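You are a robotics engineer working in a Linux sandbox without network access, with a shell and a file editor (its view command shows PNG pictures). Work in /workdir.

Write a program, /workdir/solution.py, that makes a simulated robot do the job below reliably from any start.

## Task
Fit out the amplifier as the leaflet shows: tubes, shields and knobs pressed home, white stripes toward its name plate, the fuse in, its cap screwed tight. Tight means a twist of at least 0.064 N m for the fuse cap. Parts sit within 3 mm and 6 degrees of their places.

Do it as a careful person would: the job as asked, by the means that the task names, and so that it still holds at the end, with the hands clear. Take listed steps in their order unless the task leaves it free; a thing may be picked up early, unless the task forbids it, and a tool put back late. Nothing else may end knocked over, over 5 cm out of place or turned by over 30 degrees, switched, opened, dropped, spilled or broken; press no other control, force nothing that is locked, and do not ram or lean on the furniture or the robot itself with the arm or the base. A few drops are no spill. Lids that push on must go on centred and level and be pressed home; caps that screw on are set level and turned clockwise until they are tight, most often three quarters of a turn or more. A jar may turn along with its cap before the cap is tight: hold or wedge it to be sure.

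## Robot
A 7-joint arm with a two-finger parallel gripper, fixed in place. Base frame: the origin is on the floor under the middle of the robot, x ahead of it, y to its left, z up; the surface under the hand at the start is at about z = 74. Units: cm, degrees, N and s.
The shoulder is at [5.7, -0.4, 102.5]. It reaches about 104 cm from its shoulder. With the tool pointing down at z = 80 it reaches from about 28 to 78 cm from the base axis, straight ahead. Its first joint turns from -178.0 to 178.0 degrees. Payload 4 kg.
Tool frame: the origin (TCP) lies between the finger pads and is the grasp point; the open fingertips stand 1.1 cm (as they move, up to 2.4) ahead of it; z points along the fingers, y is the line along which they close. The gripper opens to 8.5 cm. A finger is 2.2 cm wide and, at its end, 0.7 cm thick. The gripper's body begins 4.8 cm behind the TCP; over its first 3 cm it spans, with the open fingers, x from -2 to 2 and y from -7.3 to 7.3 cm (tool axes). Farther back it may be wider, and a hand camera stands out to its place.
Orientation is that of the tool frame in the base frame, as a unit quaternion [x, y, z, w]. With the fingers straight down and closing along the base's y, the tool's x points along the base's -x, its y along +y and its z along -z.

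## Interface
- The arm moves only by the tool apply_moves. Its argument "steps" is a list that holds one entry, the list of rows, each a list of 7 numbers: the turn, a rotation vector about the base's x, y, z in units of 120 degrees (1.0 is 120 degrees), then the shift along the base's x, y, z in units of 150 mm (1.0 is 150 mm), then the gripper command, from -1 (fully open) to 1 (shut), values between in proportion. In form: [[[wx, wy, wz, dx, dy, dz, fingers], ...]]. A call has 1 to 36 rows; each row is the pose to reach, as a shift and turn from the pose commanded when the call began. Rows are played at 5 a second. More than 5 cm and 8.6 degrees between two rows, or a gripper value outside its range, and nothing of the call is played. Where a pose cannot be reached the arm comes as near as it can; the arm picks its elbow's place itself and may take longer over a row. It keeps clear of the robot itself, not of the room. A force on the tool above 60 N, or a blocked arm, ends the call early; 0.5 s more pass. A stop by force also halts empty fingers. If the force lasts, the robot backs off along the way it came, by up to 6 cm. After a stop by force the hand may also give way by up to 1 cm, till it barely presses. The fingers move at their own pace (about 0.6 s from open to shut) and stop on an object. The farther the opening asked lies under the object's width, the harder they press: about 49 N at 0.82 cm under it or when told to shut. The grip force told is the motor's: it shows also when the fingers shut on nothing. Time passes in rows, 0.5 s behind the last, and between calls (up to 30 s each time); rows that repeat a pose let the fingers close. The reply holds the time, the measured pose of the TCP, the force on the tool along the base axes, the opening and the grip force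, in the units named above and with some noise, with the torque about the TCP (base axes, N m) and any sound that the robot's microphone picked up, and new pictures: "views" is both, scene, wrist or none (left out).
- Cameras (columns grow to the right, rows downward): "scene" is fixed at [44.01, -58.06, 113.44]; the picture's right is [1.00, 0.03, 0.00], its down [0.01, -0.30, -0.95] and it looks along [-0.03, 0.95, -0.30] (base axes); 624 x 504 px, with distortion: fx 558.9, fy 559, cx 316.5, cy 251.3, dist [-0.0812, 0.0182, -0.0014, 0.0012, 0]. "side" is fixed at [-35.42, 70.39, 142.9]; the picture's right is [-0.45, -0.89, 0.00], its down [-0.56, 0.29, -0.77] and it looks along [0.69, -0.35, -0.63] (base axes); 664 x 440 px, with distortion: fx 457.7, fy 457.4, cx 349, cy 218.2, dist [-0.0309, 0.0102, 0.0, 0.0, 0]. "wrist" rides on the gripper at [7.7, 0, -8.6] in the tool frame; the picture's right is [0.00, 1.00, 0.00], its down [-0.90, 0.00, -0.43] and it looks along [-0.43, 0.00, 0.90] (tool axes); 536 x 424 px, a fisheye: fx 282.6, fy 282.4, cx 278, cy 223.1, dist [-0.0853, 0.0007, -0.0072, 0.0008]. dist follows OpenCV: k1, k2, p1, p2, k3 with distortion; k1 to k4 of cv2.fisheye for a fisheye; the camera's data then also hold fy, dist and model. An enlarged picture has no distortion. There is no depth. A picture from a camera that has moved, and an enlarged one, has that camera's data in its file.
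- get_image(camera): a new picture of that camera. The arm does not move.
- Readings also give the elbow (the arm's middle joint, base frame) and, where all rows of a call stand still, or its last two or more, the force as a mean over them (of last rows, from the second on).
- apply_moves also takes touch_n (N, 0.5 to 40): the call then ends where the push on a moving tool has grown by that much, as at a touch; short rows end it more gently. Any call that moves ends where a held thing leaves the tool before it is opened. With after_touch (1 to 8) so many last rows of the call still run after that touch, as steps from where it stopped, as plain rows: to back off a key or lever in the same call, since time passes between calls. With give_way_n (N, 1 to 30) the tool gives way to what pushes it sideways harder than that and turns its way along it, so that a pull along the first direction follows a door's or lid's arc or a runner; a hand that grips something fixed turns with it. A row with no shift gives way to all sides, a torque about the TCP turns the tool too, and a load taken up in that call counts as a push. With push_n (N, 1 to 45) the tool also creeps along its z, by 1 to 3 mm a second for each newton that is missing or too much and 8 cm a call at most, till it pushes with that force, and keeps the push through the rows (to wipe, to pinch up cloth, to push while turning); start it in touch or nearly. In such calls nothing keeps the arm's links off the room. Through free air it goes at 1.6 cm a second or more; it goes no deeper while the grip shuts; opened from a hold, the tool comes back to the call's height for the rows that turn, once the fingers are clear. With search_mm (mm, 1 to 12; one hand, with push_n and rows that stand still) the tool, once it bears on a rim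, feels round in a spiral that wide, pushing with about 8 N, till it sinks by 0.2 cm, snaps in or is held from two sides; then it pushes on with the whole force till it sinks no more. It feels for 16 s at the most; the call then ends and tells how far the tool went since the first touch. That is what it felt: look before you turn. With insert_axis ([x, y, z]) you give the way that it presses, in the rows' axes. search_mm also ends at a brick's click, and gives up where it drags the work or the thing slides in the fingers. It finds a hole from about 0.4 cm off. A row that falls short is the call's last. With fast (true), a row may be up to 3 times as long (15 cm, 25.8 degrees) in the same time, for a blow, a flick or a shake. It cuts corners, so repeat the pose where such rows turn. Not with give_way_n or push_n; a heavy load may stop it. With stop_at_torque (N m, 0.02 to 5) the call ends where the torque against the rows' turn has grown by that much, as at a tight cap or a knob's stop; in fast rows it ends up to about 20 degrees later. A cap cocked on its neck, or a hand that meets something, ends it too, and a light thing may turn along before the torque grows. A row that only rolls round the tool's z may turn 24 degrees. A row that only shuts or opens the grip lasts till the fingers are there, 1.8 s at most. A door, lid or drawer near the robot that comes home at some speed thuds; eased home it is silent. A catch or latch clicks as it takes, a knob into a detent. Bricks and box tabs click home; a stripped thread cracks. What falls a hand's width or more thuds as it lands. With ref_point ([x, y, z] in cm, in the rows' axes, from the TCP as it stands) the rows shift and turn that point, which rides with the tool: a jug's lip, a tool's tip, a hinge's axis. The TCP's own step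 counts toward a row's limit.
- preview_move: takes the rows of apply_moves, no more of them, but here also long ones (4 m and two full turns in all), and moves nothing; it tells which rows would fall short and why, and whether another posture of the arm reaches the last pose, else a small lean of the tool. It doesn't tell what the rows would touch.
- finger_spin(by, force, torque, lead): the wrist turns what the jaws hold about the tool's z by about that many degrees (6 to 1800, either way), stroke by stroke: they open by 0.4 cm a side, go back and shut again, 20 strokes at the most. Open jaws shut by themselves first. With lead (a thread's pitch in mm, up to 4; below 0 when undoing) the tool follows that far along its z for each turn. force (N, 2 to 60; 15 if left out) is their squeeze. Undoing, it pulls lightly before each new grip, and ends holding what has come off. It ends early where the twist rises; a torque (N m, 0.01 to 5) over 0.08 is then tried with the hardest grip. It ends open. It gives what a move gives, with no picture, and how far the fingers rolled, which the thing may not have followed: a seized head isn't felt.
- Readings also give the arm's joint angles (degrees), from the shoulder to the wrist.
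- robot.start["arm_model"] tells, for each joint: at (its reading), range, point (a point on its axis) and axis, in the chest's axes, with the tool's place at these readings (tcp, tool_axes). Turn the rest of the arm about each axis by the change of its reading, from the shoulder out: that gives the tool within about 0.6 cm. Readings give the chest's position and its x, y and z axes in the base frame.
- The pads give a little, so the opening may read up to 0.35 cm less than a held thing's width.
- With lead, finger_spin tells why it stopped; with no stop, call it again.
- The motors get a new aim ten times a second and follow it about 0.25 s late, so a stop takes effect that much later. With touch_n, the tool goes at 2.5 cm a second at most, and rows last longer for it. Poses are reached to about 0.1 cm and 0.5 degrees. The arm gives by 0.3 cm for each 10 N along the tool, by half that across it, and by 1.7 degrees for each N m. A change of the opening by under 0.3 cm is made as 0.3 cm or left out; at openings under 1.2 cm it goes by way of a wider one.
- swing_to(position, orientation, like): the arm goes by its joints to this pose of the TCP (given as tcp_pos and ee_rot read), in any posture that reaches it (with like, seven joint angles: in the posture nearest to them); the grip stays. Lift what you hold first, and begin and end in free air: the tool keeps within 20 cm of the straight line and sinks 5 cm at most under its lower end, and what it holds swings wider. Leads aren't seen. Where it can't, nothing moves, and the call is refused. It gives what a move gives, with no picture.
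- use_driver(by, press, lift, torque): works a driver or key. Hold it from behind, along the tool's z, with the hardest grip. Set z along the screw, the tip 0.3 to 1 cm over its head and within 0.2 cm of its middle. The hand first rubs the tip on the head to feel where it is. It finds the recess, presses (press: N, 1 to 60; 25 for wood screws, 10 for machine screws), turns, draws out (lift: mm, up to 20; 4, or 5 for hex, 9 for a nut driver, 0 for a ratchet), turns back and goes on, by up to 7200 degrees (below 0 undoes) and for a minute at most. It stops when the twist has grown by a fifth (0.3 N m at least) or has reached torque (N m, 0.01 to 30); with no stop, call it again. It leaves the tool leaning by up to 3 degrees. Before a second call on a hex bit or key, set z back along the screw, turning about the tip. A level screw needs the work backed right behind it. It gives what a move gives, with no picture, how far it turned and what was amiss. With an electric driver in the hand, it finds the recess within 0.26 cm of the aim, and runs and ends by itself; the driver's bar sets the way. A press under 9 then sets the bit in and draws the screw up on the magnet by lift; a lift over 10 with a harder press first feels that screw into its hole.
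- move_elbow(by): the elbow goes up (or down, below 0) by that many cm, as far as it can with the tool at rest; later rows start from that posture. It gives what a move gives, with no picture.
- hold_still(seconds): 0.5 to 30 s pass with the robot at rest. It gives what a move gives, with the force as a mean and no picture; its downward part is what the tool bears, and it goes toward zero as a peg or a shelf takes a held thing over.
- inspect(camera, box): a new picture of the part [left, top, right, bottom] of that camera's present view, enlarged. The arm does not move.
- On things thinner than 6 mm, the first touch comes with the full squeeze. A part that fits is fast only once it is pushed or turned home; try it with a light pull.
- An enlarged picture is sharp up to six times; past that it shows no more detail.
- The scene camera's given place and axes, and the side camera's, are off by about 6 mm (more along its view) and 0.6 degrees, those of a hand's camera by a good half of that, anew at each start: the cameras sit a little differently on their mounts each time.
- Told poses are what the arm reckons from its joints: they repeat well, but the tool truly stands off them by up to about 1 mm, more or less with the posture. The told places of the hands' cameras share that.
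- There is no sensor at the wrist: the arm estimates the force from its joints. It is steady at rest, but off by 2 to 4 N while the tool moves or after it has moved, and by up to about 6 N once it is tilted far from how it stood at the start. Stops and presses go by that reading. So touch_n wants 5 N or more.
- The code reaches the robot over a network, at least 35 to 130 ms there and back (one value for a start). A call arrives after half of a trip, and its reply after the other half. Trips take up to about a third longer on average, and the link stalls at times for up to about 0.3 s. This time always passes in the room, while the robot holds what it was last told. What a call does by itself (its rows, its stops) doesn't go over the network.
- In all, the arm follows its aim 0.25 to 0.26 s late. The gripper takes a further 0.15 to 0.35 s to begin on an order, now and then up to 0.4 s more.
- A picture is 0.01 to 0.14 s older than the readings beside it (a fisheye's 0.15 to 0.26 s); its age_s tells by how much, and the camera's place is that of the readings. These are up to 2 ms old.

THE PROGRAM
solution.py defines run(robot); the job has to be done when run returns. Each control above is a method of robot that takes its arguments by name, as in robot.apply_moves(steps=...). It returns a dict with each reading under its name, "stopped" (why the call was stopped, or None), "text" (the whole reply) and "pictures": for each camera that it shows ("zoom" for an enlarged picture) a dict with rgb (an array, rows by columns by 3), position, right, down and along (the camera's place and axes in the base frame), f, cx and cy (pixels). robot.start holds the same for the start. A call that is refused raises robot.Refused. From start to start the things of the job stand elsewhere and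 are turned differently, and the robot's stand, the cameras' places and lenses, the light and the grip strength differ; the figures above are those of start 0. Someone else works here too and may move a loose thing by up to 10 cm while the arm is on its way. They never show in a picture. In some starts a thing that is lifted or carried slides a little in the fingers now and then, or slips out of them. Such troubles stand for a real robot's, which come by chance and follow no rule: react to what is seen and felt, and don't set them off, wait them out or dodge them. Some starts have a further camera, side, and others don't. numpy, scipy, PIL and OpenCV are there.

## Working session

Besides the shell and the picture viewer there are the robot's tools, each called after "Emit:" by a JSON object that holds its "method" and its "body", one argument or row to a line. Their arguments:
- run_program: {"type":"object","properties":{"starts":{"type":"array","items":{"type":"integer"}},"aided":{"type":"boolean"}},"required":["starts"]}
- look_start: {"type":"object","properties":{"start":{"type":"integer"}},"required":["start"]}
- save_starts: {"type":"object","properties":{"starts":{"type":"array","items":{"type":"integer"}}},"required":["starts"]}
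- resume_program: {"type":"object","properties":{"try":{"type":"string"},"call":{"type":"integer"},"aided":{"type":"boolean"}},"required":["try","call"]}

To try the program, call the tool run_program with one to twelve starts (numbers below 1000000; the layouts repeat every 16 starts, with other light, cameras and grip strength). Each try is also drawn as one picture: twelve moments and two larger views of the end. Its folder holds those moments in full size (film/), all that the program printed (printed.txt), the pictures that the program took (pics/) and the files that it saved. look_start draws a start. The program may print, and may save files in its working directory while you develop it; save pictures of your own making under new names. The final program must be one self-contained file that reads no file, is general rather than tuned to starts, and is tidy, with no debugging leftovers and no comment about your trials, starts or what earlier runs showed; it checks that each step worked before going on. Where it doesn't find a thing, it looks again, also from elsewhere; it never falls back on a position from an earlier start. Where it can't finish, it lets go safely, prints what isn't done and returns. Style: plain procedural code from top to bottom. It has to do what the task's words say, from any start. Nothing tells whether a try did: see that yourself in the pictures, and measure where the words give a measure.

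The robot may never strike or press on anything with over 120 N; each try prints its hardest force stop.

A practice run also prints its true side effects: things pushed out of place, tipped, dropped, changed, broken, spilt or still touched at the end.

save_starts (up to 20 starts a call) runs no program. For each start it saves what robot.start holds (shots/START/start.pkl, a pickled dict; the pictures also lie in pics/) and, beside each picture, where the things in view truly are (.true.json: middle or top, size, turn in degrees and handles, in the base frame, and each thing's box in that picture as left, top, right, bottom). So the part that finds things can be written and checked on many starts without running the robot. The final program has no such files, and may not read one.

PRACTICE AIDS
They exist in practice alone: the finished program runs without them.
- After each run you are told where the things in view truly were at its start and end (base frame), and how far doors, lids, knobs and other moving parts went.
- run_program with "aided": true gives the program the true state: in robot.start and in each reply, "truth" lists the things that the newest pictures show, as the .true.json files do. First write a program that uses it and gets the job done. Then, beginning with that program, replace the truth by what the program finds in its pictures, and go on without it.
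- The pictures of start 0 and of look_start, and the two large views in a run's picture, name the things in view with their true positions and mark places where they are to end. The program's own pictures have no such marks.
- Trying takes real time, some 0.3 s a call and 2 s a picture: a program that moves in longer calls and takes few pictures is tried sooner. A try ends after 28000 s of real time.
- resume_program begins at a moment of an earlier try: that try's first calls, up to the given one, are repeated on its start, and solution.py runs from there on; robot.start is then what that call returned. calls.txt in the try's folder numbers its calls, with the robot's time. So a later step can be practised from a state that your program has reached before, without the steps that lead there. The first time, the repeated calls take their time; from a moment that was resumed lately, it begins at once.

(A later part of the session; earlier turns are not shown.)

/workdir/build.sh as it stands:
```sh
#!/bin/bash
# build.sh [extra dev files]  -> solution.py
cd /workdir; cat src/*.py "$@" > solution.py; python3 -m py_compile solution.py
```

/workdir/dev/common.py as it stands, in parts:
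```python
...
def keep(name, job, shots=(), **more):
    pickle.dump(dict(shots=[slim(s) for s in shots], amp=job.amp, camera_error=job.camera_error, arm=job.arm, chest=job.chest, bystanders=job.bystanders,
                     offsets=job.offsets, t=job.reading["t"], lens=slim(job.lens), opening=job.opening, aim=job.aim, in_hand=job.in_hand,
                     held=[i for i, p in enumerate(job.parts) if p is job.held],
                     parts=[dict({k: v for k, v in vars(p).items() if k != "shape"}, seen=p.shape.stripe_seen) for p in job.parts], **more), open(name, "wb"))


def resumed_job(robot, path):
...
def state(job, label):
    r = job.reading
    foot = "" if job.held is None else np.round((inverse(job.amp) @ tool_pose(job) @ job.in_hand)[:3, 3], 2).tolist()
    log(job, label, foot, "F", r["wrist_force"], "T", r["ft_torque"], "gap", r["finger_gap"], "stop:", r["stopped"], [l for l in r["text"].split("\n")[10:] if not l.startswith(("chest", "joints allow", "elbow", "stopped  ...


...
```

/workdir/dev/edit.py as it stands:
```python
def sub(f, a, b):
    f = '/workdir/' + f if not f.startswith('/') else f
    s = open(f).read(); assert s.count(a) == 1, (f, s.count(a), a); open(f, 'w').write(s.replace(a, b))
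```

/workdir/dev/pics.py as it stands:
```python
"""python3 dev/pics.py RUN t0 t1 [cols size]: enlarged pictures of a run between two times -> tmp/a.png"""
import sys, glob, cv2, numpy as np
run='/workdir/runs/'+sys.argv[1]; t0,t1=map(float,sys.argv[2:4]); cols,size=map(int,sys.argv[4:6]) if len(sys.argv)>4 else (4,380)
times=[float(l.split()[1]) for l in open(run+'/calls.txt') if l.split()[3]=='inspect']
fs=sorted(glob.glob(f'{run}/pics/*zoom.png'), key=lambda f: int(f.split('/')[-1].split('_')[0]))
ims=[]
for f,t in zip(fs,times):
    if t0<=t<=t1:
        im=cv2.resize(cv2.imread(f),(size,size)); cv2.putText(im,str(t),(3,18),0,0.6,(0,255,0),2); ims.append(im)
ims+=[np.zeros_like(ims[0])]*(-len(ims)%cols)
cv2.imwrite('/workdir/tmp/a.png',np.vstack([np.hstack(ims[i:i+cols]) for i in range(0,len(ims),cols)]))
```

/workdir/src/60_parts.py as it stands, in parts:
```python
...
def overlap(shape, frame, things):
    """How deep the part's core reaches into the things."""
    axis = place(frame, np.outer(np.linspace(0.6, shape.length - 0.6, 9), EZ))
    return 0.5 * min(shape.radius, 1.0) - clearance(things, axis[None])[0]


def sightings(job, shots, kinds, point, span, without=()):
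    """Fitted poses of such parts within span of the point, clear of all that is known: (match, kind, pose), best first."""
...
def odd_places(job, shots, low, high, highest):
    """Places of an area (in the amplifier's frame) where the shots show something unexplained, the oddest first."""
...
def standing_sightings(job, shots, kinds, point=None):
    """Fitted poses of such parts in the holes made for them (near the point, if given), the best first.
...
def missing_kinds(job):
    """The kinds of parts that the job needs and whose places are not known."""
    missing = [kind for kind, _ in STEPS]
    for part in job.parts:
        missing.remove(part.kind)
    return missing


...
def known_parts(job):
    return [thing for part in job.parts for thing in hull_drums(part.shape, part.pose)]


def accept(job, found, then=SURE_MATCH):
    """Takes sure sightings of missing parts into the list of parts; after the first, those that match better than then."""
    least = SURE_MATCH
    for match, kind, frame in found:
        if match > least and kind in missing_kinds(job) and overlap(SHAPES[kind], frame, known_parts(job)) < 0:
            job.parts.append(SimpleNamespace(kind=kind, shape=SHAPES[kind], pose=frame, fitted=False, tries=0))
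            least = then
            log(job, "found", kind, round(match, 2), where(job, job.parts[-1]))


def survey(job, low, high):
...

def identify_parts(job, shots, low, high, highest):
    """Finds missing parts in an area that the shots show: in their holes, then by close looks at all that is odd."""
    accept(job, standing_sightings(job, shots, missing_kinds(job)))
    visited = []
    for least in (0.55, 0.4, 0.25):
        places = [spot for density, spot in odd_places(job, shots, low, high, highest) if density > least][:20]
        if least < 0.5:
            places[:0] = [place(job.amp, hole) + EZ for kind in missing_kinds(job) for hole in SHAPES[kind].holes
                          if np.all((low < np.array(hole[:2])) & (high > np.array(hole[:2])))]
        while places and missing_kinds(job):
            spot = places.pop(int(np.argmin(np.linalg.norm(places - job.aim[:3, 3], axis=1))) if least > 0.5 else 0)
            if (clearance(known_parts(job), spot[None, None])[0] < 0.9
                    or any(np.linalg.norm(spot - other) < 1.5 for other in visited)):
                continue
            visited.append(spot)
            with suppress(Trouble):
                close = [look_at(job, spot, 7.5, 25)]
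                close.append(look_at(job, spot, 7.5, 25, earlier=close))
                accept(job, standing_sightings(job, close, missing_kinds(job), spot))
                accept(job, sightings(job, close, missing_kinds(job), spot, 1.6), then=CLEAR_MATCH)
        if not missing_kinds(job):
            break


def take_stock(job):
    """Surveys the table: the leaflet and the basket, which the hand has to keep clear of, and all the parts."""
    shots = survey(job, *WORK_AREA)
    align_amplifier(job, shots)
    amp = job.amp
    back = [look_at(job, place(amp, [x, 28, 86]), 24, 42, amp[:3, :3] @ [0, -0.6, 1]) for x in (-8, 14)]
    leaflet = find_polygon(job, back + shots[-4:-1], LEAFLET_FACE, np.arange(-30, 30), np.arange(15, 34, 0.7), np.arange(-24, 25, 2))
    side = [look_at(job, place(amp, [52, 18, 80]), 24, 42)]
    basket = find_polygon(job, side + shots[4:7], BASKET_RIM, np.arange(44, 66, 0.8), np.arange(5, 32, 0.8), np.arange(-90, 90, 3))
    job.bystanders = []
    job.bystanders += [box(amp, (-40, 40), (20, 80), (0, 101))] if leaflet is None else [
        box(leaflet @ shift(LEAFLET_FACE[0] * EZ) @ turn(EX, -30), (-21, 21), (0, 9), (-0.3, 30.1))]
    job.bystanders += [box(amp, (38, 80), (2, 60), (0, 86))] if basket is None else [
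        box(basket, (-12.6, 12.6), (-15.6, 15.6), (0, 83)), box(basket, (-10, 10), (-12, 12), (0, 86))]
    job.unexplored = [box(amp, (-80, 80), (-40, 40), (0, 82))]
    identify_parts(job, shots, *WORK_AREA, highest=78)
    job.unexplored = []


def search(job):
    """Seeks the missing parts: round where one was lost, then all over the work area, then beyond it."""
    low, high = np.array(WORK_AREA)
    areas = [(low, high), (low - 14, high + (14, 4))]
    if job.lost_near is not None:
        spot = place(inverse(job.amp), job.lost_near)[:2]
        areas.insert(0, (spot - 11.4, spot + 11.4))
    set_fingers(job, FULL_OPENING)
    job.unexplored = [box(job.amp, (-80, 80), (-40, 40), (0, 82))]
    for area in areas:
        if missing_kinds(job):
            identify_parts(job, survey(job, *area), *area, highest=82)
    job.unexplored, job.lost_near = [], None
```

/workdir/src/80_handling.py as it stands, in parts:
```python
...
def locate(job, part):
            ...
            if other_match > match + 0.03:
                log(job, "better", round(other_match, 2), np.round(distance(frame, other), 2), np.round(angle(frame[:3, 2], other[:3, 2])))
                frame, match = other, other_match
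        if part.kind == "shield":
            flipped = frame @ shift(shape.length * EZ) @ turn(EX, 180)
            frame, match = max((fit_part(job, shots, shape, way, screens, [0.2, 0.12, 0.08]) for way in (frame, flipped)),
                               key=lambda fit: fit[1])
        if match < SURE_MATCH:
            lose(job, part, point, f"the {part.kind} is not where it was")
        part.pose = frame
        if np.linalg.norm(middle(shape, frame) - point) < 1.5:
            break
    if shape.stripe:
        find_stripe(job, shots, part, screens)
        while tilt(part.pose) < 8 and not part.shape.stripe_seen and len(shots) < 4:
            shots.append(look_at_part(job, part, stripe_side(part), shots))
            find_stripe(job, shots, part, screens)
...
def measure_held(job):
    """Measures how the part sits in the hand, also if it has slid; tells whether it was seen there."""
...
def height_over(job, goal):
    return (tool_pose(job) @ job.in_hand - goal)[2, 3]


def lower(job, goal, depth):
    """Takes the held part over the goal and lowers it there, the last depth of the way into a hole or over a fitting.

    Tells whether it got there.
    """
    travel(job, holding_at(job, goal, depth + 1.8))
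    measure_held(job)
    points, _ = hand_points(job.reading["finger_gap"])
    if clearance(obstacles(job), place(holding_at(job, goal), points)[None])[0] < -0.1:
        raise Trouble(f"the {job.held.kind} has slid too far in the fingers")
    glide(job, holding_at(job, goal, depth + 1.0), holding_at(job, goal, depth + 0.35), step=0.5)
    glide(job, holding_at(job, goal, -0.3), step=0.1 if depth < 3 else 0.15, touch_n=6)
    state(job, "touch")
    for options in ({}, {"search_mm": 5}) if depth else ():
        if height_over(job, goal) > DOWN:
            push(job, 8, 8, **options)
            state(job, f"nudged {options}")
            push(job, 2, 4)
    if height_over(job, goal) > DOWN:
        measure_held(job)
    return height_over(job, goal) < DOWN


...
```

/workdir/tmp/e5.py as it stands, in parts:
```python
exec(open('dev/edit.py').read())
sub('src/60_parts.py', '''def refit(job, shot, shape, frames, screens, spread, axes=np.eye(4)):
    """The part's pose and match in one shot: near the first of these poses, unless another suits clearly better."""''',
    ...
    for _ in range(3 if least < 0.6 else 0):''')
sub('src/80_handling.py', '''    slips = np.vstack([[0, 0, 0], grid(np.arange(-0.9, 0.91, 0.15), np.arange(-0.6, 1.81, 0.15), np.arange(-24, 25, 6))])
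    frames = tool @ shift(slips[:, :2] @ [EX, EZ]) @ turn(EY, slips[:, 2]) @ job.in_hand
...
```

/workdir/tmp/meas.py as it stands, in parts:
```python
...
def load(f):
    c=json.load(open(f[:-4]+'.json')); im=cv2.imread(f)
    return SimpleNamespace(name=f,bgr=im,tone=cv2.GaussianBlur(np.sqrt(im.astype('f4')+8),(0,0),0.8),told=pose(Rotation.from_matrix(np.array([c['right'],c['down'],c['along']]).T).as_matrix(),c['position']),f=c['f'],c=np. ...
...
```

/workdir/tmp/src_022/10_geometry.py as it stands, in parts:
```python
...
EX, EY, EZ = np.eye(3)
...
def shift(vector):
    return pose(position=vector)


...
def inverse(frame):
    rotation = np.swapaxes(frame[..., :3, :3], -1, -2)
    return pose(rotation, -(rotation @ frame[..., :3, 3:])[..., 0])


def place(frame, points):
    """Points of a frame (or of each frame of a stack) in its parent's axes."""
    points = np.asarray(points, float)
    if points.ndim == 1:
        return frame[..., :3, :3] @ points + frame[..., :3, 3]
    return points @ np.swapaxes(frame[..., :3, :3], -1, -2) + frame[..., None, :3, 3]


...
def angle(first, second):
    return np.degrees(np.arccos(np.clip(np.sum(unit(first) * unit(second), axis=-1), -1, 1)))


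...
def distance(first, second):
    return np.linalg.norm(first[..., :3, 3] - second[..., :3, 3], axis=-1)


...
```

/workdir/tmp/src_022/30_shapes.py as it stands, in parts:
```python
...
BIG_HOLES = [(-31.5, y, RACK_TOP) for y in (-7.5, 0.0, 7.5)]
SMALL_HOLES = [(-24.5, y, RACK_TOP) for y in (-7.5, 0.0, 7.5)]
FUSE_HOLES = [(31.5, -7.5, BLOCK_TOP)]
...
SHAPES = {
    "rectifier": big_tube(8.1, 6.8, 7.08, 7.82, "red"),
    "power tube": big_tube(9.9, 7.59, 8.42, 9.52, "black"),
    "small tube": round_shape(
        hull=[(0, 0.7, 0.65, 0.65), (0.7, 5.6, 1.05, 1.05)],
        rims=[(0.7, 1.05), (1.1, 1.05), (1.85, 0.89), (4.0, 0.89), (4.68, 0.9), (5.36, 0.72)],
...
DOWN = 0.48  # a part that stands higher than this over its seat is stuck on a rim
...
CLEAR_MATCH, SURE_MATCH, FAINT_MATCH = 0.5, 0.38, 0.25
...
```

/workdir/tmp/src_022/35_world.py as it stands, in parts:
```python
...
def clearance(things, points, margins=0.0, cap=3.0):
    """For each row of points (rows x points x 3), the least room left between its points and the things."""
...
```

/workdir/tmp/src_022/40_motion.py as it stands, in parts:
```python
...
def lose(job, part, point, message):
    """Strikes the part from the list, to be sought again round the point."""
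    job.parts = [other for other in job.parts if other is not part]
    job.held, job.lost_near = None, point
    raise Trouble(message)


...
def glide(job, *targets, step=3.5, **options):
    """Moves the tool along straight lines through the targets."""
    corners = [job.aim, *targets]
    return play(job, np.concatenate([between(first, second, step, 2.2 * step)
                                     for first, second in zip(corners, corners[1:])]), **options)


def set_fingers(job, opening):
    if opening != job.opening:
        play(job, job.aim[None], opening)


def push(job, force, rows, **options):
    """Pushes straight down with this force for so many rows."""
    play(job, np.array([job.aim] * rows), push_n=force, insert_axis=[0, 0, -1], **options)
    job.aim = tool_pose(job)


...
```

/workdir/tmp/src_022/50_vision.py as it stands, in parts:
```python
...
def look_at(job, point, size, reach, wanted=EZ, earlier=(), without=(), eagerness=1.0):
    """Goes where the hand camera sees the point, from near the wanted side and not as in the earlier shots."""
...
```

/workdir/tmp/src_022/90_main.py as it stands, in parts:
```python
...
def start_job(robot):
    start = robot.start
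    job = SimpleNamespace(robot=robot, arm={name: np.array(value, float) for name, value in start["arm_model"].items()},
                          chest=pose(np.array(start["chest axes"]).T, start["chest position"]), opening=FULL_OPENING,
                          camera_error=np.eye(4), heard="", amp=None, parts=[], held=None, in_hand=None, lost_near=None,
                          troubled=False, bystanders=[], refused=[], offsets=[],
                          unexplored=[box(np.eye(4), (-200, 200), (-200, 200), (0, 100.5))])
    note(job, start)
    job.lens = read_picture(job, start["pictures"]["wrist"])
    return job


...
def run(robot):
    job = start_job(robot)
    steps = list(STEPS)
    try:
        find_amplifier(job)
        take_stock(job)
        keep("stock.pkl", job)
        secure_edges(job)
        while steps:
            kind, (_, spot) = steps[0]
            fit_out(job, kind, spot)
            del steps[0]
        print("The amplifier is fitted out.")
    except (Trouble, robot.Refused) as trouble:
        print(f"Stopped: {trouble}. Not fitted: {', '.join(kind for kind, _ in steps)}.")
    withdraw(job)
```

```bash
cd /workdir; cat > tmp/e1.py <<'EOF'
exec(open('dev/edit.py').read())
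s = open('src/60_parts.py').read()
a, b = s.index('def identify_parts'), s.index('def take_stock')
s = s[:a] + '''def unexplained(job, spot):
    return clearance(known_parts(job), spot[None, None])[0] > 0.9


def close_looks(job, spot, sides):
    shots = []
    for side in sides:
        shots.append(look_at(job, spot, 7.5, 25, side, shots))
    return shots


def identify_parts(job, shots, low, high, highest):
    """Finds missing parts in an area that the shots show: in their holes, then by close looks at all that is odd."""
    accept(job, standing_sightings(job, shots, missing_kinds(job)))
    for hole in SMALL_HOLES + BIG_HOLES + FUSE_HOLES:
        kinds = [kind for kind in missing_kinds(job) if hole in SHAPES[kind].holes]
        spot, aside = place(job.amp, hole) + EZ, 0.45 * job.amp[:3, 1]
        if kinds and unexplained(job, spot) and np.all((np.array(low) < hole[:2]) & (np.array(high) > hole[:2])):
            with suppress(Trouble):
                accept(job, standing_sightings(job, close_looks(job, spot, [EZ + aside, EZ - aside]), kinds, spot))
    visited = []
    for least in (0.55, 0.4, 0.25):
        places = [spot for density, spot in odd_places(job, shots, low, high, highest) if density > least][:20]
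        while places and missing_kinds(job):
            spot = places.pop(int(np.argmin(np.linalg.norm(places - job.aim[:3, 3], axis=1))) if least > 0.5 else 0)
            if unexplained(job, spot) and all(np.linalg.norm(spot - other) > 1.5 for other in visited):
                visited.append(spot)
                with suppress(Trouble):
                    close = close_looks(job, spot, [EZ, EZ])
                    accept(job, standing_sightings(job, close, missing_kinds(job), spot))
                    accept(job, sightings(job, close, missing_kinds(job), spot, 1.6), then=CLEAR_MATCH)
        if not missing_kinds(job):
            break


''' + s[b:]
open('src/60_parts.py', 'w').write(s)
sub('src/60_parts.py', '''    """Takes sure sightings of missing parts into the list of parts; after the first, those that match better than then."""
    least = SURE_MATCH
    for match, kind, frame in found:
        if match > least and kind in missing_kinds(job) and overlap(SHAPES[kind], frame, known_parts(job)) < 0:
''', '''    """Takes sure sightings of missing parts into the list of parts; after the first, those that match better than then.

    A sighting is passed over where a closer look has twice shown no such part.
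    """
    least = SURE_MATCH
    for match, kind, frame in found:
        disproved = sum(part.kind == kind and distance(part.pose, frame) < 0.7 for part in job.struck) > 1
        if match > least and kind in missing_kinds(job) and not disproved and overlap(SHAPES[kind], frame, known_parts(job)) < 0:
''')
sub('src/80_handling.py', '''            lose(job, part, point, f"the {part.kind} is not where it was")''', '''            job.struck.append(part)
            lose(job, part, point, f"the {part.kind} is not where it was")''')
sub('src/90_main.py', "bystanders=[], refused=[],", "bystanders=[], refused=[], struck=[],")
sub('dev/common.py', "refused=[], offsets", "refused=[], struck=[], offsets")
sub('src/90_main.py', '''        keep("stock.pkl", job)
''', '''        if missing_kinds(job):
            search(job)
        keep("stock.pkl", job)
''')
sub('src/80_handling.py', '''    for options in ({}, {"search_mm": 5}) if depth else ():
        if height_over(job, goal) > DOWN:
            push(job, 8, 8, **options)
            state(job, f"nudged {options}")
            push(job, 2, 4)
    if height_over(job, goal) > DOWN:
        measure_held(job)
    return height_over(job, goal) < DOWN
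''', '''    for options in ({}, {"search_mm": 5}):
        if depth and height_over(job, goal) > DOWN:
            push(job, 8, 8, **options)
            state(job, f"nudged {options}")
            push(job, 2, 4)
            if options and not measure_held(job):
                return False
    if not depth and height_over(job, goal) > DOWN:
        measure_held(job)
    return height_over(job, goal) < DOWN and angle((job.aim @ job.in_hand)[:3, 2], goal[:3, 2]) < 6
''')
EOF
python3 tmp/e1.py; grep -h -B3 -A6 "search_mm" runs/02[12]*/log.txt | grep -v truth | cut -c1-140 | head -120
```

```text
 615.6 held 0.59 foot [ 0.05 -0.01  0.08] turn [ 0.1 -0.7  0. ]
 620.6 touch [5.15, 5.49, 80.78] F [1.4, 1.4, 5.3] T [-0.11, 0.19, 0.2] gap 3.12 stop: stopped in row 15: the force on the tool changed by a
 622.7 nudged {} [5.16, 5.48, 80.77] F [1.1, 2.6, 6.5] T [-0.04, 0.26, 0.21] gap 3.12 stop: None []
 641.2 nudged {'search_mm': 5} [5.36, 5.44, 80.73] F [1.4, 3.3, 10.1] T [-0.22, -0.37, 0.1] gap 3.12 stop: None ['the tool went since the fi
 643.7 held 0.45 foot [0.24 0.01 0.02] turn [-0.1  2.5  0. ]
 644.6 short 0.38 [ 0.4 -0.8  0.3] chest axes: [[1.0, 0.0, 0.0], [0.0, 1.0, 0.0], [0.0, 0.0, 1.0]]
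 646.5 held 0.57 foot [0.05 0.01 0.01] turn [-0.2  0.4  0. ]
 651.5 touch [5.11, 5.52, 80.74] F [-0.7, -0.2, 4.7] T [0.08, -0.04, 0.31] gap 3.12 stop: stopped in row 14: the force on the tool changed b
--
 254.7 touch [-31.53, -7.51, 76.63] F [-2.7, -1.9, 1.8] T [-0.05, -0.1, -0.71] gap 3.2 stop: stopped in row 10: the force on the tool change
 256.9 nudged {} [-31.53, -7.51, 76.63] F [-1.9, -2.4, 7.2] T [0.12, 0.14, -0.59] gap 3.2 stop: None []
 263.4 text ["joints allow a turn about the tool's z of: [170.0, -260.0]", 'the tool went since the first touch: [0.18, -0.01, -0.93]', 'che
 263.4 nudged {'search_mm': 5} [-31.54, -7.35, 75.67] F [-0.1, -2.3, 3.5] T [-0.23, -0.02, -0.4] gap 3.2 stop: stopped in row 8: it sank and
 284.0 located rectifier 0.57 0.17
 284.0 stripe [0.86 0.   2.62]
 284.0 foot [-31.64, -7.39, 75.53] tilt 0.0 az 0 spin -28.7
 284.0 move: pitch 0 cost 1.8 open 1.1 to [-5.2  5.5 80.4] tilt 0
 294.0 last look 0.73 [-0.06  0.02  0.  ] [-0. -0. -0.]
--
 436.4 touch [-31.46, -7.48, 76.61] F [-1.4, -0.7, 1.8] T [0.53, -0.43, 0.04] gap 3.2 stop: stopped in row 8: the force on the tool changed 
 438.6 nudged {} [-31.46, -7.46, 76.62] F [-1.5, -0.4, 6.5] T [0.49, -0.41, 0.05] gap 3.2 stop: None []
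 446.7 text ["joints allow a turn about the tool's z of: [310.0, -170.0]", 'the tool went since the first touch: [0.27, 0.32, -1.03]', 'ches
 446.7 nudged {'search_mm': 5} [-31.75, -7.4, 75.62] F [-1.3, -1.5, 0.9] T [0.31, -0.59, -0.08] gap 3.2 stop: stopped in row 8: it sank and 
 468.4 located power tube 0.56 0.14
 468.4 stripe [0.88 0.   3.58]
 468.4 foot [-31.66, -7.5, 75.66] tilt 0.0 az 0 spin 20.7
 468.4 move: pitch 0 cost 1.8 open 1.1 to [ 5.2  5.5 80.4] tilt 0
 484.1 last look 0.72 [-0.   -0.04  0.  ] [-0.   0.1  0. ]
--
 920.8 held 0.69 foot [0.03 0.01 0.01] turn [-0.1  0.3  0. ]
 931.6 touch [-0.01, -1.74, 80.88] F [0.7, -1.3, 0.6] T [0.29, 0.04, -0.15] gap 2.81 stop: stopped in row 4: the force on the tool changed b
 933.9 nudged {} [-0.02, -1.74, 80.89] F [1.6, 0.0, 6.3] T [0.42, 0.05, -0.16] gap 2.81 stop: None []
 953.1 nudged {'search_mm': 5} [-0.03, -1.86, 80.23] F [7.2, -3.6, 7.5] T [0.38, -0.23, -0.16] gap 2.81 stop: None ['the tool went since the
 956.3 push 14 [-0.03, -1.85, 80.22] F [6.6, -2.5, 13.0] T [0.39, -0.26, -0.17] gap 2.81 stop: None []
 958.1 push 22 [-0.07, -1.8, 80.08] F [5.7, 0.5, 22.5] T [0.33, -0.11, -0.11] gap 2.81 stop: None ['heard: snap']
 959.8 unloaded [-0.07, -1.81, 80.08] F [7.0, -3.6, 3.5] T [0.09, -0.54, -0.12] gap 2.81 stop: None []
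 966.9 check 0.79 [-0.04  0.01  0.01] 0.1 foot [-0.04, -1.79, 80.21] tilt 0.0 az 0 spin 0.0
 966.9 ===== shield (5.5, -1.8, 81.1)
 981.2 located shield -0.08 0.1
--
1166.7 touch [5.47, -1.79, 81.06] F [-0.8, 0.9, 0.8] T [0.17, -0.11, -0.15] gap 2.88 stop: stopped in row 4: the force on the tool changed b
1168.9 nudged {} [5.46, -1.77, 81.07] F [-1.8, 2.0, 8.0] T [0.32, -0.1, -0.14] gap 2.88 stop: None []
1173.2 text ["joints allow a turn about the tool's z of: [200.0, -250.0]", 'the tool went since the first touch: [0.01, 0.05, -0.73]', 'ches
1173.2 nudged {'search_mm': 5} [5.4, -1.78, 80.32] F [0.0, 0.3, 2.3] T [0.11, 0.0, -0.16] gap 2.88 stop: stopped in row 8: it sank and bears
1176.5 push 14 [5.41, -1.76, 80.3] F [-1.4, 2.2, 14.1] T [0.32, 0.06, -0.14] gap 2.88 stop: None []
1178.3 push 22 [5.42, -1.76, 80.29] F [-2.6, 4.3, 21.5] T [0.38, 0.08, -0.15] gap 2.88 stop: None []
1180.1 push 30 [5.58, -1.59, 79.72] F [-2.8, 3.1, 25.0] T [0.15, 0.09, -0.13] gap 2.88 stop: None []
1181.7 unloaded [5.57, -1.64, 79.84] F [0.2, -3.3, 0.7] T [-0.06, -0.02, -0.18] gap 2.88 stop: None []
1190.0 on top  F [-2.2, -0.3, 2.5] T [0.16, -0.36, -0.1] gap 0.0 stop: stopped in row 14: the force on the tool changed by as much as was as
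1192.4 pressed  F [-5.7, 8.0, 46.2] T [0.72, -0.08, -0.13] gap 0.0 stop: None ['heard: snap']
--
 231.7 touch [-31.51, -7.45, 76.87] F [0.5, -0.7, -0.4] T [0.19, 0.16, -0.14] gap 3.2 stop: stopped in row 6: the force on the tool changed 
 233.9 nudged {} [-31.53, -7.45, 76.87] F [1.2, -2.1, 6.9] T [0.09, 0.53, -0.01] gap 3.2 stop: None []
 242.5 text ["joints allow a turn about the tool's z of: [310.0, -110.0]", 'the tool went since the first touch: [-0.2, 0.26, -0.88]', 'ches
 242.5 nudged {'search_mm': 5} [-31.7, -7.36, 75.95] F [1.3, -0.7, 0.3] T [0.04, 0.14, -0.05] gap 3.2 stop: stopped in row 8: it sank and be
 257.1 located rectifier 0.72 0.15
 257.1 stripe [0. 0. 0.]
 264.3 stripe [0. 0. 0.]
 268.9 stripe [0.99 0.   2.16]
 268.9 foot [-31.52, -7.37, 75.62] tilt 0.0 az 0 spin -164.3
--
 414.9 touch [-31.52, -7.55, 76.68] F [1.5, -0.7, -2.9] T [0.38, 0.38, -0.07] gap 3.2 stop: stopped in row 8: the force on the tool changed 
 417.1 nudged {} [-31.56, -7.56, 76.68] F [2.5, -2.5, 6.9] T [0.11, 0.53, 0.11] gap 3.2 stop: None []
 433.3 text ["joints allow a turn about the tool's z of: [320.0, -30.0]", 'the tool went since the first touch: [0.3, -0.28, -0.99]', 'chest
 433.3 nudged {'search_mm': 5} [-31.31, -7.34, 75.74] F [0.4, 2.0, -2.1] T [0.28, 0.27, 0.12] gap 3.16 stop: stopped in row 8: it sank and b
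 451.1 located power tube 0.56 0.3
 451.1 stripe [0.82 0.   1.41]
 451.1 foot [-31.45, -7.3, 75.77] tilt 0.0 az 0 spin -70.1
 451.1 move: pitch 0 cost 1.8 open 1.1 to [ 5.2  5.5 80.4] tilt 0
 462.7 last look 0.75 [ 0.11  0.03 -0.  ] [-0.  0. -0.]
--
 347.1 held 0.37 foot [ 0.15  0.01 -0.  ] turn [-0.1  1.8  0. ]
 352.2 touch [-0.06, 5.52, 80.95] F [0.8, -0.3, 0.9] T [0.08, 0.19, 0.11] gap 3.12 stop: stopped in row 14: the force on the tool changed by
 354.4 nudged {} [-0.06, 5.54, 80.92] F [0.5, -0.3, 7.1] T [0.12, 0.17, 0.13] gap 3.12 stop: None []
 373.1 nudged {'search_mm': 5} [0.1, 5.47, 80.93] F [1.7, 0.5, 9.8] T [-0.21, 0.09, 0.14] gap 3.12 stop: None ['the tool went since the firs
 375.7 held 0.39 foot [-0.01  0.03  0.05] turn [-0.2 -1.   0. ]
 378.0 held 0.52 foot [0.22 0.01 0.05] turn [-0.   1.6  0. ]
 383.2 touch [-0.0, 5.56, 80.85] F [1.2, 0.6, 1.3] T [-0.07, 0.37, -0.03] gap 3.12 stop: stopped in row 14: the force on the tool changed by
 385.1 push 14 [-0.05, 5.59, 80.82] F [-1.0, 1.1, 13.8] T [-0.07, 0.52, -0.04] gap 3.12 stop: None []
--
 418.1 touch [0.02, 5.61, 81.72] F [-0.4, 0.1, -1.3] T [0.09, 0.1, -0.14] gap 3.13 stop: stopped in row 6: the force on the tool changed by 
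 420.2 nudged {} [0.02, 5.64, 81.72] F [-1.7, -0.3, 6.8] T [-0.07, 0.06, -0.16] gap 3.13 stop: None []
 425.8 text ["joints allow a turn about the tool's z of: [300.0, -120.0]", 'the tool went since the first touch: [-0.17, 0.06, -0.83]', 'che
 425.8 nudged {'search_mm': 5} [-0.16, 5.49, 80.9] F [-0.8, -0.4, -0.5] T [0.06, 0.02, -0.14] gap 3.13 stop: stopped in row 8: it sank and b
 428.3 held 0.28 foot [ 0.11 -0.02  0.03] turn [ 0.2  0.8 -0. ]
 430.2 push 14 [-0.27, 5.46, 80.74] F [-2.6, -3.9, 13.3] T [-0.2, 0.38, -0.23] gap 3.13 stop: None ['heard: snap']
 431.7 unloaded [-0.27, 5.46, 80.74] F [0.0, -1.5, 1.4] T [0.04, 0.32, -0.24] gap 3.13 stop: None []
 439.2 stripe [0.63 0.   1.59]
 439.2 check 0.48 [-0.01 -0.01  0.  ] 0.1 foot [0.0, 5.49, 80.41] tilt 0.0 az 0 spin 0.3
--
 674.2 touch [-31.49, -7.5, 76.6] F [-0.9, 1.6, 5.3] T [0.34, -0.25, -0.05] gap 3.2 stop: stopped in row 8: the force on the tool changed by
 676.5 nudged {} [-31.5, -7.5, 76.6] F [-1.2, 2.0, 7.4] T [0.3, -0.26, -0.05] gap 3.2 stop: None []
 683.8 text ["joints allow a turn about the tool's z of: [310.0, -170.0]", 'the tool went since the first touch: [-0.31, 0.1, -0.97]', 'ches
 683.8 nudged {'search_mm': 5} [-31.46, -7.65, 75.65] F [-3.0, 2.1, 3.0] T [0.1, -0.23, 0.06] gap 3.2 stop: stopped in row 8: it sank and be
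 706.6 located power tube 0.62 0.12
 706.6 stripe [1.02 0.   3.27]
 706.6 foot [-31.43, -7.59, 75.57] tilt 0.0 az 0 spin 22.9
 706.6 move: pitch 0 cost 1.8 open 1.1 to [ 5.2  5.5 80.4] tilt 0
 723.2 last look 0.73 [0.02 0.01 0.  ] [0.1 0.  0. ]
--
 687.4 touch [-31.53, -7.47, 76.58] F [0.1, -0.1, 1.1] T [0.14, -0.01, 0.07] gap 3.19 stop: stopped in row 9: the force on the tool changed 
 689.7 nudged {} [-31.55, -7.48, 76.59] F [0.6, -1.3, 7.4] T [-0.03, 0.07, 0.1] gap 3.19 stop: None []
 698.4 text ["joints allow a turn about the tool's z of: [140.0, -270.0]", 'the tool went since the first touch: [0.55, 0.05, -0.96]', 'ches
 698.4 nudged {'search_mm': 5} [-31.23, -7.09, 75.65] F [0.2, -0.6, 1.5] T [0.07, -0.13, 0.15] gap 3.19 stop: stopped in row 8: it sank and 
 712.8 located power tube -0.13 0.1
 712.8 better 0.49 3.36 89.0
 721.5 located power tube 0.43 0.12
 721.5 stripe [ 0.71  0.   10.  ]
 721.5 foot [-31.61, -10.03, 78.08] tilt 88.8 az 70 spin -20.9
--
1002.7 touch [-31.45, 7.48, 76.68] F [0.3, 2.2, 2.5] T [-0.14, 0.41, -0.08] gap 3.19 stop: stopped in row 8: the force on the tool changed b
1004.9 nudged {} [-31.46, 7.49, 76.69] F [-0.2, 0.6, 7.5] T [-0.25, 0.36, -0.13] gap 3.19 stop: None []
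1010.4 text ["joints allow a turn about the tool's z of: [50.0, -300.0]", 'the tool went since the first touch: [0.04, 0.13, -1.0]', 'chest 
1010.4 nudged {'search_mm': 5} [-31.51, 7.67, 75.71] F [1.4, 2.5, 1.4] T [-0.27, 0.21, 0.04] gap 3.19 stop: stopped in row 8: it sank and be
1029.4 located power tube 0.6 0.16
1029.4 stripe [0.28 0.   0.26]
1034.5 stripe [0.28 0.   0.26]
1042.1 stripe [0.28 0.   0.26]
1042.1 foot [-31.44, 7.65, 75.57] tilt 0.0 az 0 spin -165.2
--
```

```bash
cd /workdir; awk '$2>678 && $2<712' runs/022_start45/calls.txt | cut -c1-250; ls runs/022_start45 | head -30; cat dev/quick.py
```

```text
381 681.3 s swing_to
382 682.2 s apply_moves
383 683.4 s hold_still
384 683.4 s inspect
385 684.9 s apply_moves
386 687.4 s apply_moves
387 689.7 s apply_moves
388 691.0 s apply_moves
389 698.4 s apply_moves
390 699.7 s apply_moves
391 700.9 s apply_moves
392 702.5 s apply_moves
393 703.6 s apply_moves
394 706.9 s swing_to
395 708.0 s hold_still
396 708.1 s inspect
397 711.6 s swing_to
calls.txt
film
film.png
log.txt
pics
printed.txt
records.pkl
solution.py
state_0405.5.pkl
state_0466.9.pkl
state_0525.4.pkl
state_0587.4.pkl
state_0635.3.pkl
state_0702.5.pkl
state_0758.9.pkl
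state_0902.2.pkl
state_0947.5.pkl
state_1015.3.pkl
state_1095.3.pkl
state_1151.2.pkl
state_1201.5.pkl
state_1246.7.pkl
state_1261.2.pkl
state_1274.7.pkl
state_1287.3.pkl
state_1299.9.pkl
state_1312.6.pkl
state_1325.3.pkl
state_1337.9.pkl
state_1350.3.pkl
import glob


def stocked_job(robot):
    """Skips the survey: takes the stock that an earlier run of the same start saved."""
    job = start_job(robot)
    for number in range(16):
        s = pickle.load(open(f"/workdir/shots/{number}/start.pkl", "rb"))
        if np.allclose(s["joint angles"], robot.start["joint angles"], atol=0.3) and np.abs(s["pictures"]["wrist"]["rgb"].astype(float) - robot.start["pictures"]["wrist"]["rgb"]).mean() < 8:
            break
    else:
        raise SystemExit("unknown start")
    d = pickle.load(open(sorted(glob.glob(f"/workdir/runs/0*_start{number}/stock.pkl"))[-1], "rb"))
    job.amp, job.camera_error, job.bystanders, job.unexplored = d["amp"], d["camera_error"], d["bystanders"], []
    job.parts = [SimpleNamespace(kind=p["kind"], shape=SHAPES[p["kind"]], pose=p["pose"], fitted=False, tries=0) for p in d["parts"]]
    job.number = number
    return job
```

```bash
cd /workdir; cat > dev/probe45.py <<'EOF'


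def run(robot):
    job = resumed_job(robot, "/workdir/runs/022_start45/state_0635.3.pkl")
    recs = pickle.load(open("/workdir/runs/022_start45/records.pkl", "rb"))
    job.opening = 0
    def look(label):
        r = robot.get_image(camera="wrist")
        r2 = robot.get_image(camera="scene")
        tubes = [t for t in (r.get("truth") or []) + (r2.get("truth") or []) if t["name"] == "black power tube"]
        print(label, job.reading["tcp_pos"], job.reading["wrist_force"], job.reading["finger_gap"], [(np.round(place(inverse(job.amp), np.array(t["centre"])), 2).tolist(), t["tilt"]) for t in tubes])
    print(np.round(inverse(job.amp) @ job.aim, 2))
    look("start")
    set_fingers(job, 4.26)
    look("open")
    for k in range(6):
        glide(job, shift(0.7 * EZ) @ job.aim)
        look(f"up {k}")
EOF
./build.sh dev/common.py dev/probe45.py
```

```text
(no output)
```

Emit:
{"method": "resume_program", "body": {
  "try": "022_start45",
  "call": 390,
  "aided": true
}}

```text
start 45: the program ran to its end; ended at 704 s after 24 calls; force stops 0; side effects: none; picture: runs/023_start45/film.png
truly, at the start (base frame, cm): rectifier tube middle [18.6, 71.5, 75.6], turned 141.0 degrees; black power tube middle [10.3, 50.6, 76.8], turned -134.0 degrees; black power tube middle [23.7, 66.8, 80.6], turned -45.0 degrees; small glass tube middle [18.0, 51.3, 78.7], turned -45.0 degrees; tube shield middle [38.4, 22.8, 76.6], turned 83.0 degrees; small glass tube middle [23.3, 56.6, 78.7], turned -45.0 degrees; tube shield middle [31.3, 30.5, 76.6], turned 45.0 degrees; small glass tube middle [28.6, 61.9, 78.7], turned -45.0 degrees; tube shield middle [61.5, 45.1, 75.4], turned -134.0 degrees; control knob middle [49.1, 18.3, 76.1], turned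 69.0 degrees; control knob middle [54.0, 47.8, 75.5], turned 44.0 degrees; fuse cap middle [67.4, -2.4, 75.2], turned 136.0 degrees; amplifier chassis middle [40.6, 39.3, 81.2], turned -45.0 degrees; amplifier board middle [40.6, 39.3, 75.3], turned -45.0 degrees
truly, at the end (base frame, cm): rectifier tube middle [40.9, 46.8, 84.5], turned -45.0 degrees; black power tube middle [13.0, 56.2, 80.6], turned -73.0 degrees; black power tube middle [24.7, 60.6, 78.2], turned 39.0 degrees; small glass tube middle [18.0, 51.3, 78.7], turned -45.0 degrees; tube shield middle [38.4, 22.8, 76.6], turned 83.0 degrees; small glass tube middle [23.2, 56.5, 78.7], turned -44.0 degrees; tube shield middle [31.3, 30.5, 76.6], turned 45.0 degrees; small glass tube middle [40.9, 63.5, 75.1], turned -153.0 degrees; tube shield middle [61.5, 45.1, 75.4], turned -134.0 degrees; control knob middle [49.1, 18.3, 76.1], turned 69.0 degrees; control knob middle [53.9, 47.9, 75.5], turned 43.0 degrees; fuse cap middle [67.4, -2.4, 75.2], turned 136.0 degrees; amplifier board middle [40.6, 39.3, 75.3], turned -45.0 degrees; amplifier chassis middle [40.6, 39.3, 81.2], turned -45.0 degrees; amplifier leaflet middle [53.9, 67.6, 87.3], turned -44.0 degrees
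[[ 5.100e-01  7.100e-01 -4.800e-01 -3.090e+01]
 [ 5.100e-01 -7.000e-01 -4.900e-01 -6.260e+00]
 [-6.900e-01  1.000e-02 -7.300e-01  8.422e+01]
 [ 0.000e+00  0.000e+00  0.000e+00  1.000e+00]]
start [14.14, 56.43, 84.23] [-0.2, 0.3, 2.1] 3.16 [([-31.76, -7.16, 80.69], 2), ([-26.31, 4.12, 78.19], 90), ([-31.76, -7.16, 80.69], 2), ([-26.31, 4.12, 78.19], 90)]
open [14.14, 56.43, 84.24] [-0.3, 0.4, 2.5] 4.32 [([-31.55, -7.23, 80.59], 0), ([-26.31, 4.12, 78.19], 90), ([-31.55, -7.23, 80.59], 0), ([-26.31, 4.12, 78.19], 90)]
up 0 [14.13, 56.4, 84.95] [-0.2, 0.1, 1.7] 4.32 [([-31.55, -7.23, 80.59], 0), ([-26.31, 4.12, 78.19], 90), ([-31.55, -7.23, 80.59], 0), ([-26.31, 4.12, 78.19], 90)]
up 1 [14.11, 56.41, 85.62] [-0.8, -0.5, 0.9] 4.32 [([-31.55, -7.23, 80.59], 0), ([-26.31, 4.12, 78.19], 90), ([-31.55, -7.23, 80.59], 0), ([-26.31, 4.12, 78.19], 90)]
up 2 [14.13, 56.38, 86.37] [-0.6, -0.1, 0.1] 4.32 [([-31.55, -7.23, 80.59], 0), ([-26.31, 4.12, 78.19], 90), ([-31.55, -7.23, 80.59], 0), ([-26.31, 4.12, 78.19], 90)]
up 3 [14.14, 56.46, 87.09] [0.1, 0.4, -0.3] 4.32 [([-31.55, -7.23, 80.59], 0), ([-26.31, 4.12, 78.19], 90), ([-31.55, -7.23, 80.59], 0), ([-26.31, 4.12, 78.19], 90)]
up 4 [14.15, 56.42, 87.79] [-1.4, 0.1, 0.2] 4.32 [([-31.55, -7.23, 80.59], 0), ([-26.31, 4.12, 78.19], 90), ([-31.55, -7.23, 80.59], 0), ([-26.31, 4.12, 78.19], 90)]
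up 5 [14.12, 56.45, 88.45] [-1.0, -0.4, 0.1] 4.32 [([-31.55, -7.23, 80.59], 0), ([-26.31, 4.12, 78.19], 90), ([-31.55, -7.23, 80.59], 0), ([-26.31, 4.12, 78.19], 90)]
```

```bash
cd /workdir; cat > dev/probe45.py <<'EOF'


def run(robot):
    job = resumed_job(robot, "/workdir/runs/022_start45/state_0635.3.pkl")
    job.opening = 8.5
    def look(label):
        r = robot.get_image(camera="wrist")
        r2 = robot.get_image(camera="scene")
        tubes = [t for t in (r2.get("truth") or []) if t["name"] == "black power tube"]
        print(label, job.reading["tcp_pos"], job.reading["joint angles"], job.reading["finger_gap"], [(np.round(place(inverse(job.amp), np.array(t["centre"])), 2).tolist(), t["tilt"]) for t in tubes])
    print(np.round(inverse(job.amp) @ job.aim, 2).tolist())
    look("start")
    robot.hold_still(seconds=3)
    look("later")
EOF
./build.sh dev/common.py dev/probe45.py
```

```text
(no output)
```

Emit:
{"method": "resume_program", "body": {
  "try": "022_start45",
  "call": 393,
  "aided": true
}}

```text
start 45: the program ran to its end; ended at 705 s after 6 calls; force stops 0; side effects: none; picture: runs/024_start45/film.png
truly, at the start (base frame, cm): rectifier tube middle [18.6, 71.5, 75.6], turned 141.0 degrees; black power tube middle [10.3, 50.6, 76.8], turned -134.0 degrees; black power tube middle [23.7, 66.8, 80.6], turned -45.0 degrees; small glass tube middle [18.0, 51.3, 78.7], turned -45.0 degrees; tube shield middle [38.4, 22.8, 76.6], turned 83.0 degrees; small glass tube middle [23.3, 56.6, 78.7], turned -45.0 degrees; tube shield middle [31.3, 30.5, 76.6], turned 45.0 degrees; small glass tube middle [28.6, 61.9, 78.7], turned -45.0 degrees; tube shield middle [61.5, 45.1, 75.4], turned -134.0 degrees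; control knob middle [49.1, 18.3, 76.1], turned 69.0 degrees; control knob middle [54.0, 47.8, 75.5], turned 44.0 degrees; fuse cap middle [67.4, -2.4, 75.2], turned 136.0 degrees; amplifier chassis middle [40.6, 39.3, 81.2], turned -45.0 degrees; amplifier board middle [40.6, 39.3, 75.3], turned -45.0 degrees
truly, at the end (base frame, cm): rectifier tube middle [40.9, 46.8, 84.5], turned -45.0 degrees; black power tube middle [13.0, 56.3, 80.6], turned -74.0 degrees; black power tube middle [24.7, 60.6, 78.2], turned 39.0 degrees; small glass tube middle [18.0, 51.3, 78.7], turned -45.0 degrees; tube shield middle [38.4, 22.8, 76.6], turned 83.0 degrees; small glass tube middle [23.2, 56.5, 78.7], turned -44.0 degrees; tube shield middle [31.3, 30.5, 76.6], turned 45.0 degrees; small glass tube middle [40.9, 63.5, 75.1], turned -153.0 degrees; tube shield middle [61.5, 45.1, 75.4], turned -134.0 degrees; control knob middle [49.1, 18.3, 76.1], turned 69.0 degrees; control knob middle [53.9, 47.9, 75.5], turned 43.0 degrees; fuse cap middle [67.4, -2.4, 75.2], turned 136.0 degrees; amplifier board middle [40.6, 39.3, 75.3], turned -45.0 degrees; amplifier chassis middle [40.6, 39.3, 81.2], turned -45.0 degrees; amplifier leaflet middle [53.9, 67.6, 87.3], turned -44.0 degrees
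[[0.52, 0.71, -0.48, -30.87], [0.51, -0.7, -0.49, -6.28], [-0.69, 0.01, -0.73, 88.9], [0.0, 0.0, 0.0, 1.0]]
start [14.15, 56.4, 88.91] [61.6, 57.8, -2.1, 57.7, -35.5, 88.4, -53.8] 8.53 [([-31.62, -7.16, 80.59], 0), ([-26.31, 4.12, 78.19], 90)]
later [14.15, 56.4, 88.91] [61.6, 57.8, -2.1, 57.7, -35.5, 88.4, -53.8] 8.53 [([-31.62, -7.16, 80.59], 0), ([-26.31, 4.12, 78.19], 90)]
```

Emit:
{"method": "resume_program", "body": {
  "try": "022_start45",
  "call": 394,
  "aided": true
}}

```text
start 45: the program ran to its end; ended at 708 s after 6 calls; force stops 0; side effects: none; picture: runs/025_start45/film.png
truly, at the start (base frame, cm): rectifier tube middle [18.6, 71.5, 75.6], turned 141.0 degrees; black power tube middle [10.3, 50.6, 76.8], turned -134.0 degrees; black power tube middle [23.7, 66.8, 80.6], turned -45.0 degrees; small glass tube middle [18.0, 51.3, 78.7], turned -45.0 degrees; tube shield middle [38.4, 22.8, 76.6], turned 83.0 degrees; small glass tube middle [23.3, 56.6, 78.7], turned -45.0 degrees; tube shield middle [31.3, 30.5, 76.6], turned 45.0 degrees; small glass tube middle [28.6, 61.9, 78.7], turned -45.0 degrees; tube shield middle [61.5, 45.1, 75.4], turned -134.0 degrees; control knob middle [49.1, 18.3, 76.1], turned 69.0 degrees; control knob middle [54.0, 47.8, 75.5], turned 44.0 degrees; fuse cap middle [67.4, -2.4, 75.2], turned 136.0 degrees; amplifier chassis middle [40.6, 39.3, 81.2], turned -45.0 degrees; amplifier board middle [40.6, 39.3, 75.3], turned -45.0 degrees
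truly, at the end (base frame, cm): rectifier tube middle [40.9, 46.8, 84.5], turned -45.0 degrees; black power tube middle [13.0, 56.3, 80.6], turned -74.0 degrees; black power tube middle [24.7, 60.6, 78.2], turned 39.0 degrees; small glass tube middle [18.0, 51.3, 78.7], turned -45.0 degrees; tube shield middle [38.4, 22.8, 76.6], turned 83.0 degrees; small glass tube middle [23.2, 56.5, 78.7], turned -44.0 degrees; tube shield middle [31.3, 30.5, 76.6], turned 45.0 degrees; small glass tube middle [40.9, 63.5, 75.1], turned -153.0 degrees; tube shield middle [61.5, 45.1, 75.4], turned -134.0 degrees; control knob middle [49.1, 18.3, 76.1], turned 69.0 degrees; control knob middle [53.9, 47.9, 75.5], turned 43.0 degrees; fuse cap middle [67.4, -2.4, 75.2], turned 136.0 degrees; amplifier board middle [40.6, 39.3, 75.3], turned -45.0 degrees; amplifier chassis middle [40.6, 39.3, 81.2], turned -45.0 degrees
[[-0.6, 0.75, 0.27, -38.2], [0.79, 0.61, 0.04, -15.42], [-0.14, 0.24, -0.96, 90.3], [0.0, 0.0, 0.0, 1.0]]
start [2.51, 55.03, 90.31] [99.0, 48.3, -1.4, 61.2, 12.0, 82.6, -19.2] 8.53 [([-31.62, -7.16, 80.59], 0), ([-26.31, 4.12, 78.19], 90)]
later [2.51, 55.03, 90.31] [99.0, 48.3, -1.4, 61.2, 12.0, 82.6, -19.2] 8.53 [([-31.62, -7.16, 80.59], 0), ([-26.31, 4.12, 78.19], 90)]
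```

```bash
cd /workdir; awk '$2>704 && $2<722' runs/022_start45/calls.txt | cut -c1-250; python3 dev/pics.py 022_start45 706 722 4 400
```

```text
394 706.9 s swing_to
395 708.0 s hold_still
396 708.1 s inspect
397 711.6 s swing_to
398 712.8 s hold_still
399 712.8 s inspect
400 716.4 s apply_moves
401 717.5 s hold_still
402 717.6 s inspect
403 720.4 s swing_to
404 721.5 s hold_still
405 721.5 s inspect
```

View /workdir/tmp/a.png

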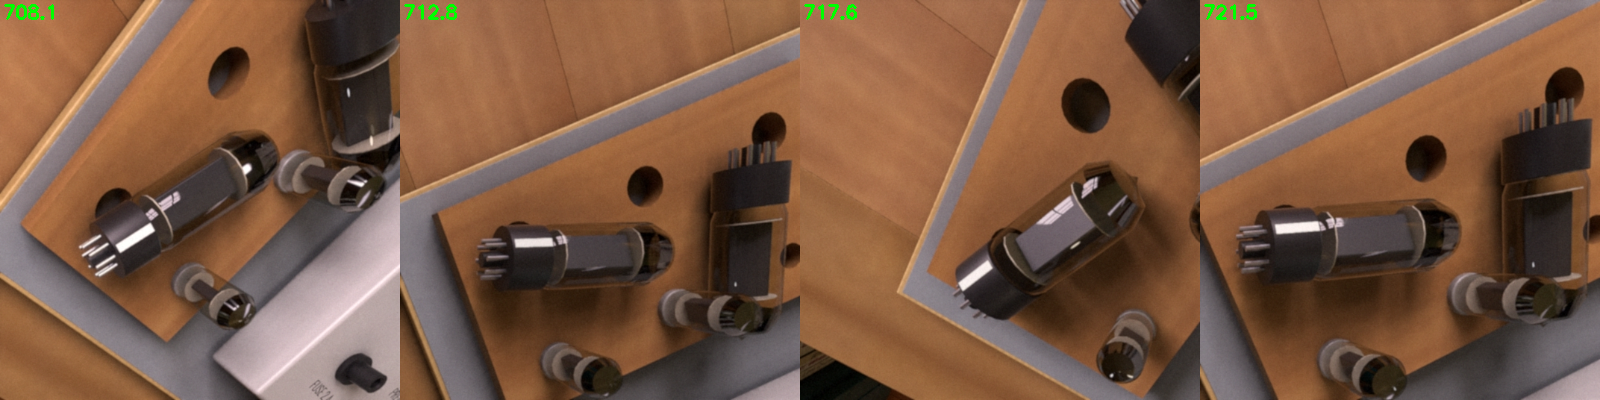

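Emit:
{"method": "resume_program", "body": {
  "try": "022_start45",
  "call": 397,
  "aided": true
}}

```text
start 45: the program ran to its end; ended at 713 s after 6 calls; force stops 0; side effects: none; picture: runs/026_start45/film.png
truly, at the start (base frame, cm): rectifier tube middle [18.6, 71.5, 75.6], turned 141.0 degrees; black power tube middle [10.3, 50.6, 76.8], turned -134.0 degrees; black power tube middle [23.7, 66.8, 80.6], turned -45.0 degrees; small glass tube middle [18.0, 51.3, 78.7], turned -45.0 degrees; tube shield middle [38.4, 22.8, 76.6], turned 83.0 degrees; small glass tube middle [23.3, 56.6, 78.7], turned -45.0 degrees; tube shield middle [31.3, 30.5, 76.6], turned 45.0 degrees; small glass tube middle [28.6, 61.9, 78.7], turned -45.0 degrees; tube shield middle [61.5, 45.1, 75.4], turned -134.0 degrees; control knob middle [49.1, 18.3, 76.1], turned 69.0 degrees; control knob middle [54.0, 47.8, 75.5], turned 44.0 degrees; fuse cap middle [67.4, -2.4, 75.2], turned 136.0 degrees; amplifier chassis middle [40.6, 39.3, 81.2], turned -45.0 degrees; amplifier board middle [40.6, 39.3, 75.3], turned -45.0 degrees
truly, at the end (base frame, cm): rectifier tube middle [40.9, 46.8, 84.5], turned -45.0 degrees; black power tube middle [13.0, 56.3, 80.6], turned -74.0 degrees; black power tube middle [24.7, 60.6, 78.2], turned 39.0 degrees; small glass tube middle [18.0, 51.3, 78.7], turned -45.0 degrees; tube shield middle [38.4, 22.8, 76.6], turned 83.0 degrees; small glass tube middle [23.2, 56.5, 78.7], turned -44.0 degrees; tube shield middle [31.3, 30.5, 76.6], turned 45.0 degrees; small glass tube middle [40.9, 63.5, 75.1], turned -153.0 degrees; tube shield middle [61.5, 45.1, 75.4], turned -134.0 degrees; control knob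 middle [49.1, 18.3, 76.1], turned 69.0 degrees; control knob middle [53.9, 47.9, 75.5], turned 43.0 degrees; fuse cap middle [67.4, -2.4, 75.2], turned 136.0 degrees; amplifier board middle [40.6, 39.3, 75.3], turned -45.0 degrees; amplifier chassis middle [40.6, 39.3, 81.2], turned -45.0 degrees
[[-0.91, 0.38, -0.17, -29.17], [0.34, 0.91, 0.22, -18.19], [0.24, 0.14, -0.96, 89.73], [0.0, 0.0, 0.0, 1.0]]
start [7.0, 46.72, 89.74] [88.0, 22.2, -2.6, 112.2, 6.1, 30.0, 18.5] 8.53 [([-31.62, -7.16, 80.59], 0), ([-26.31, 4.12, 78.19], 90)]
later [7.0, 46.72, 89.74] [88.0, 22.2, -2.6, 112.2, 6.1, 30.0, 18.5] 8.53 [([-31.62, -7.16, 80.59], 0), ([-26.31, 4.12, 78.19], 90)]
```

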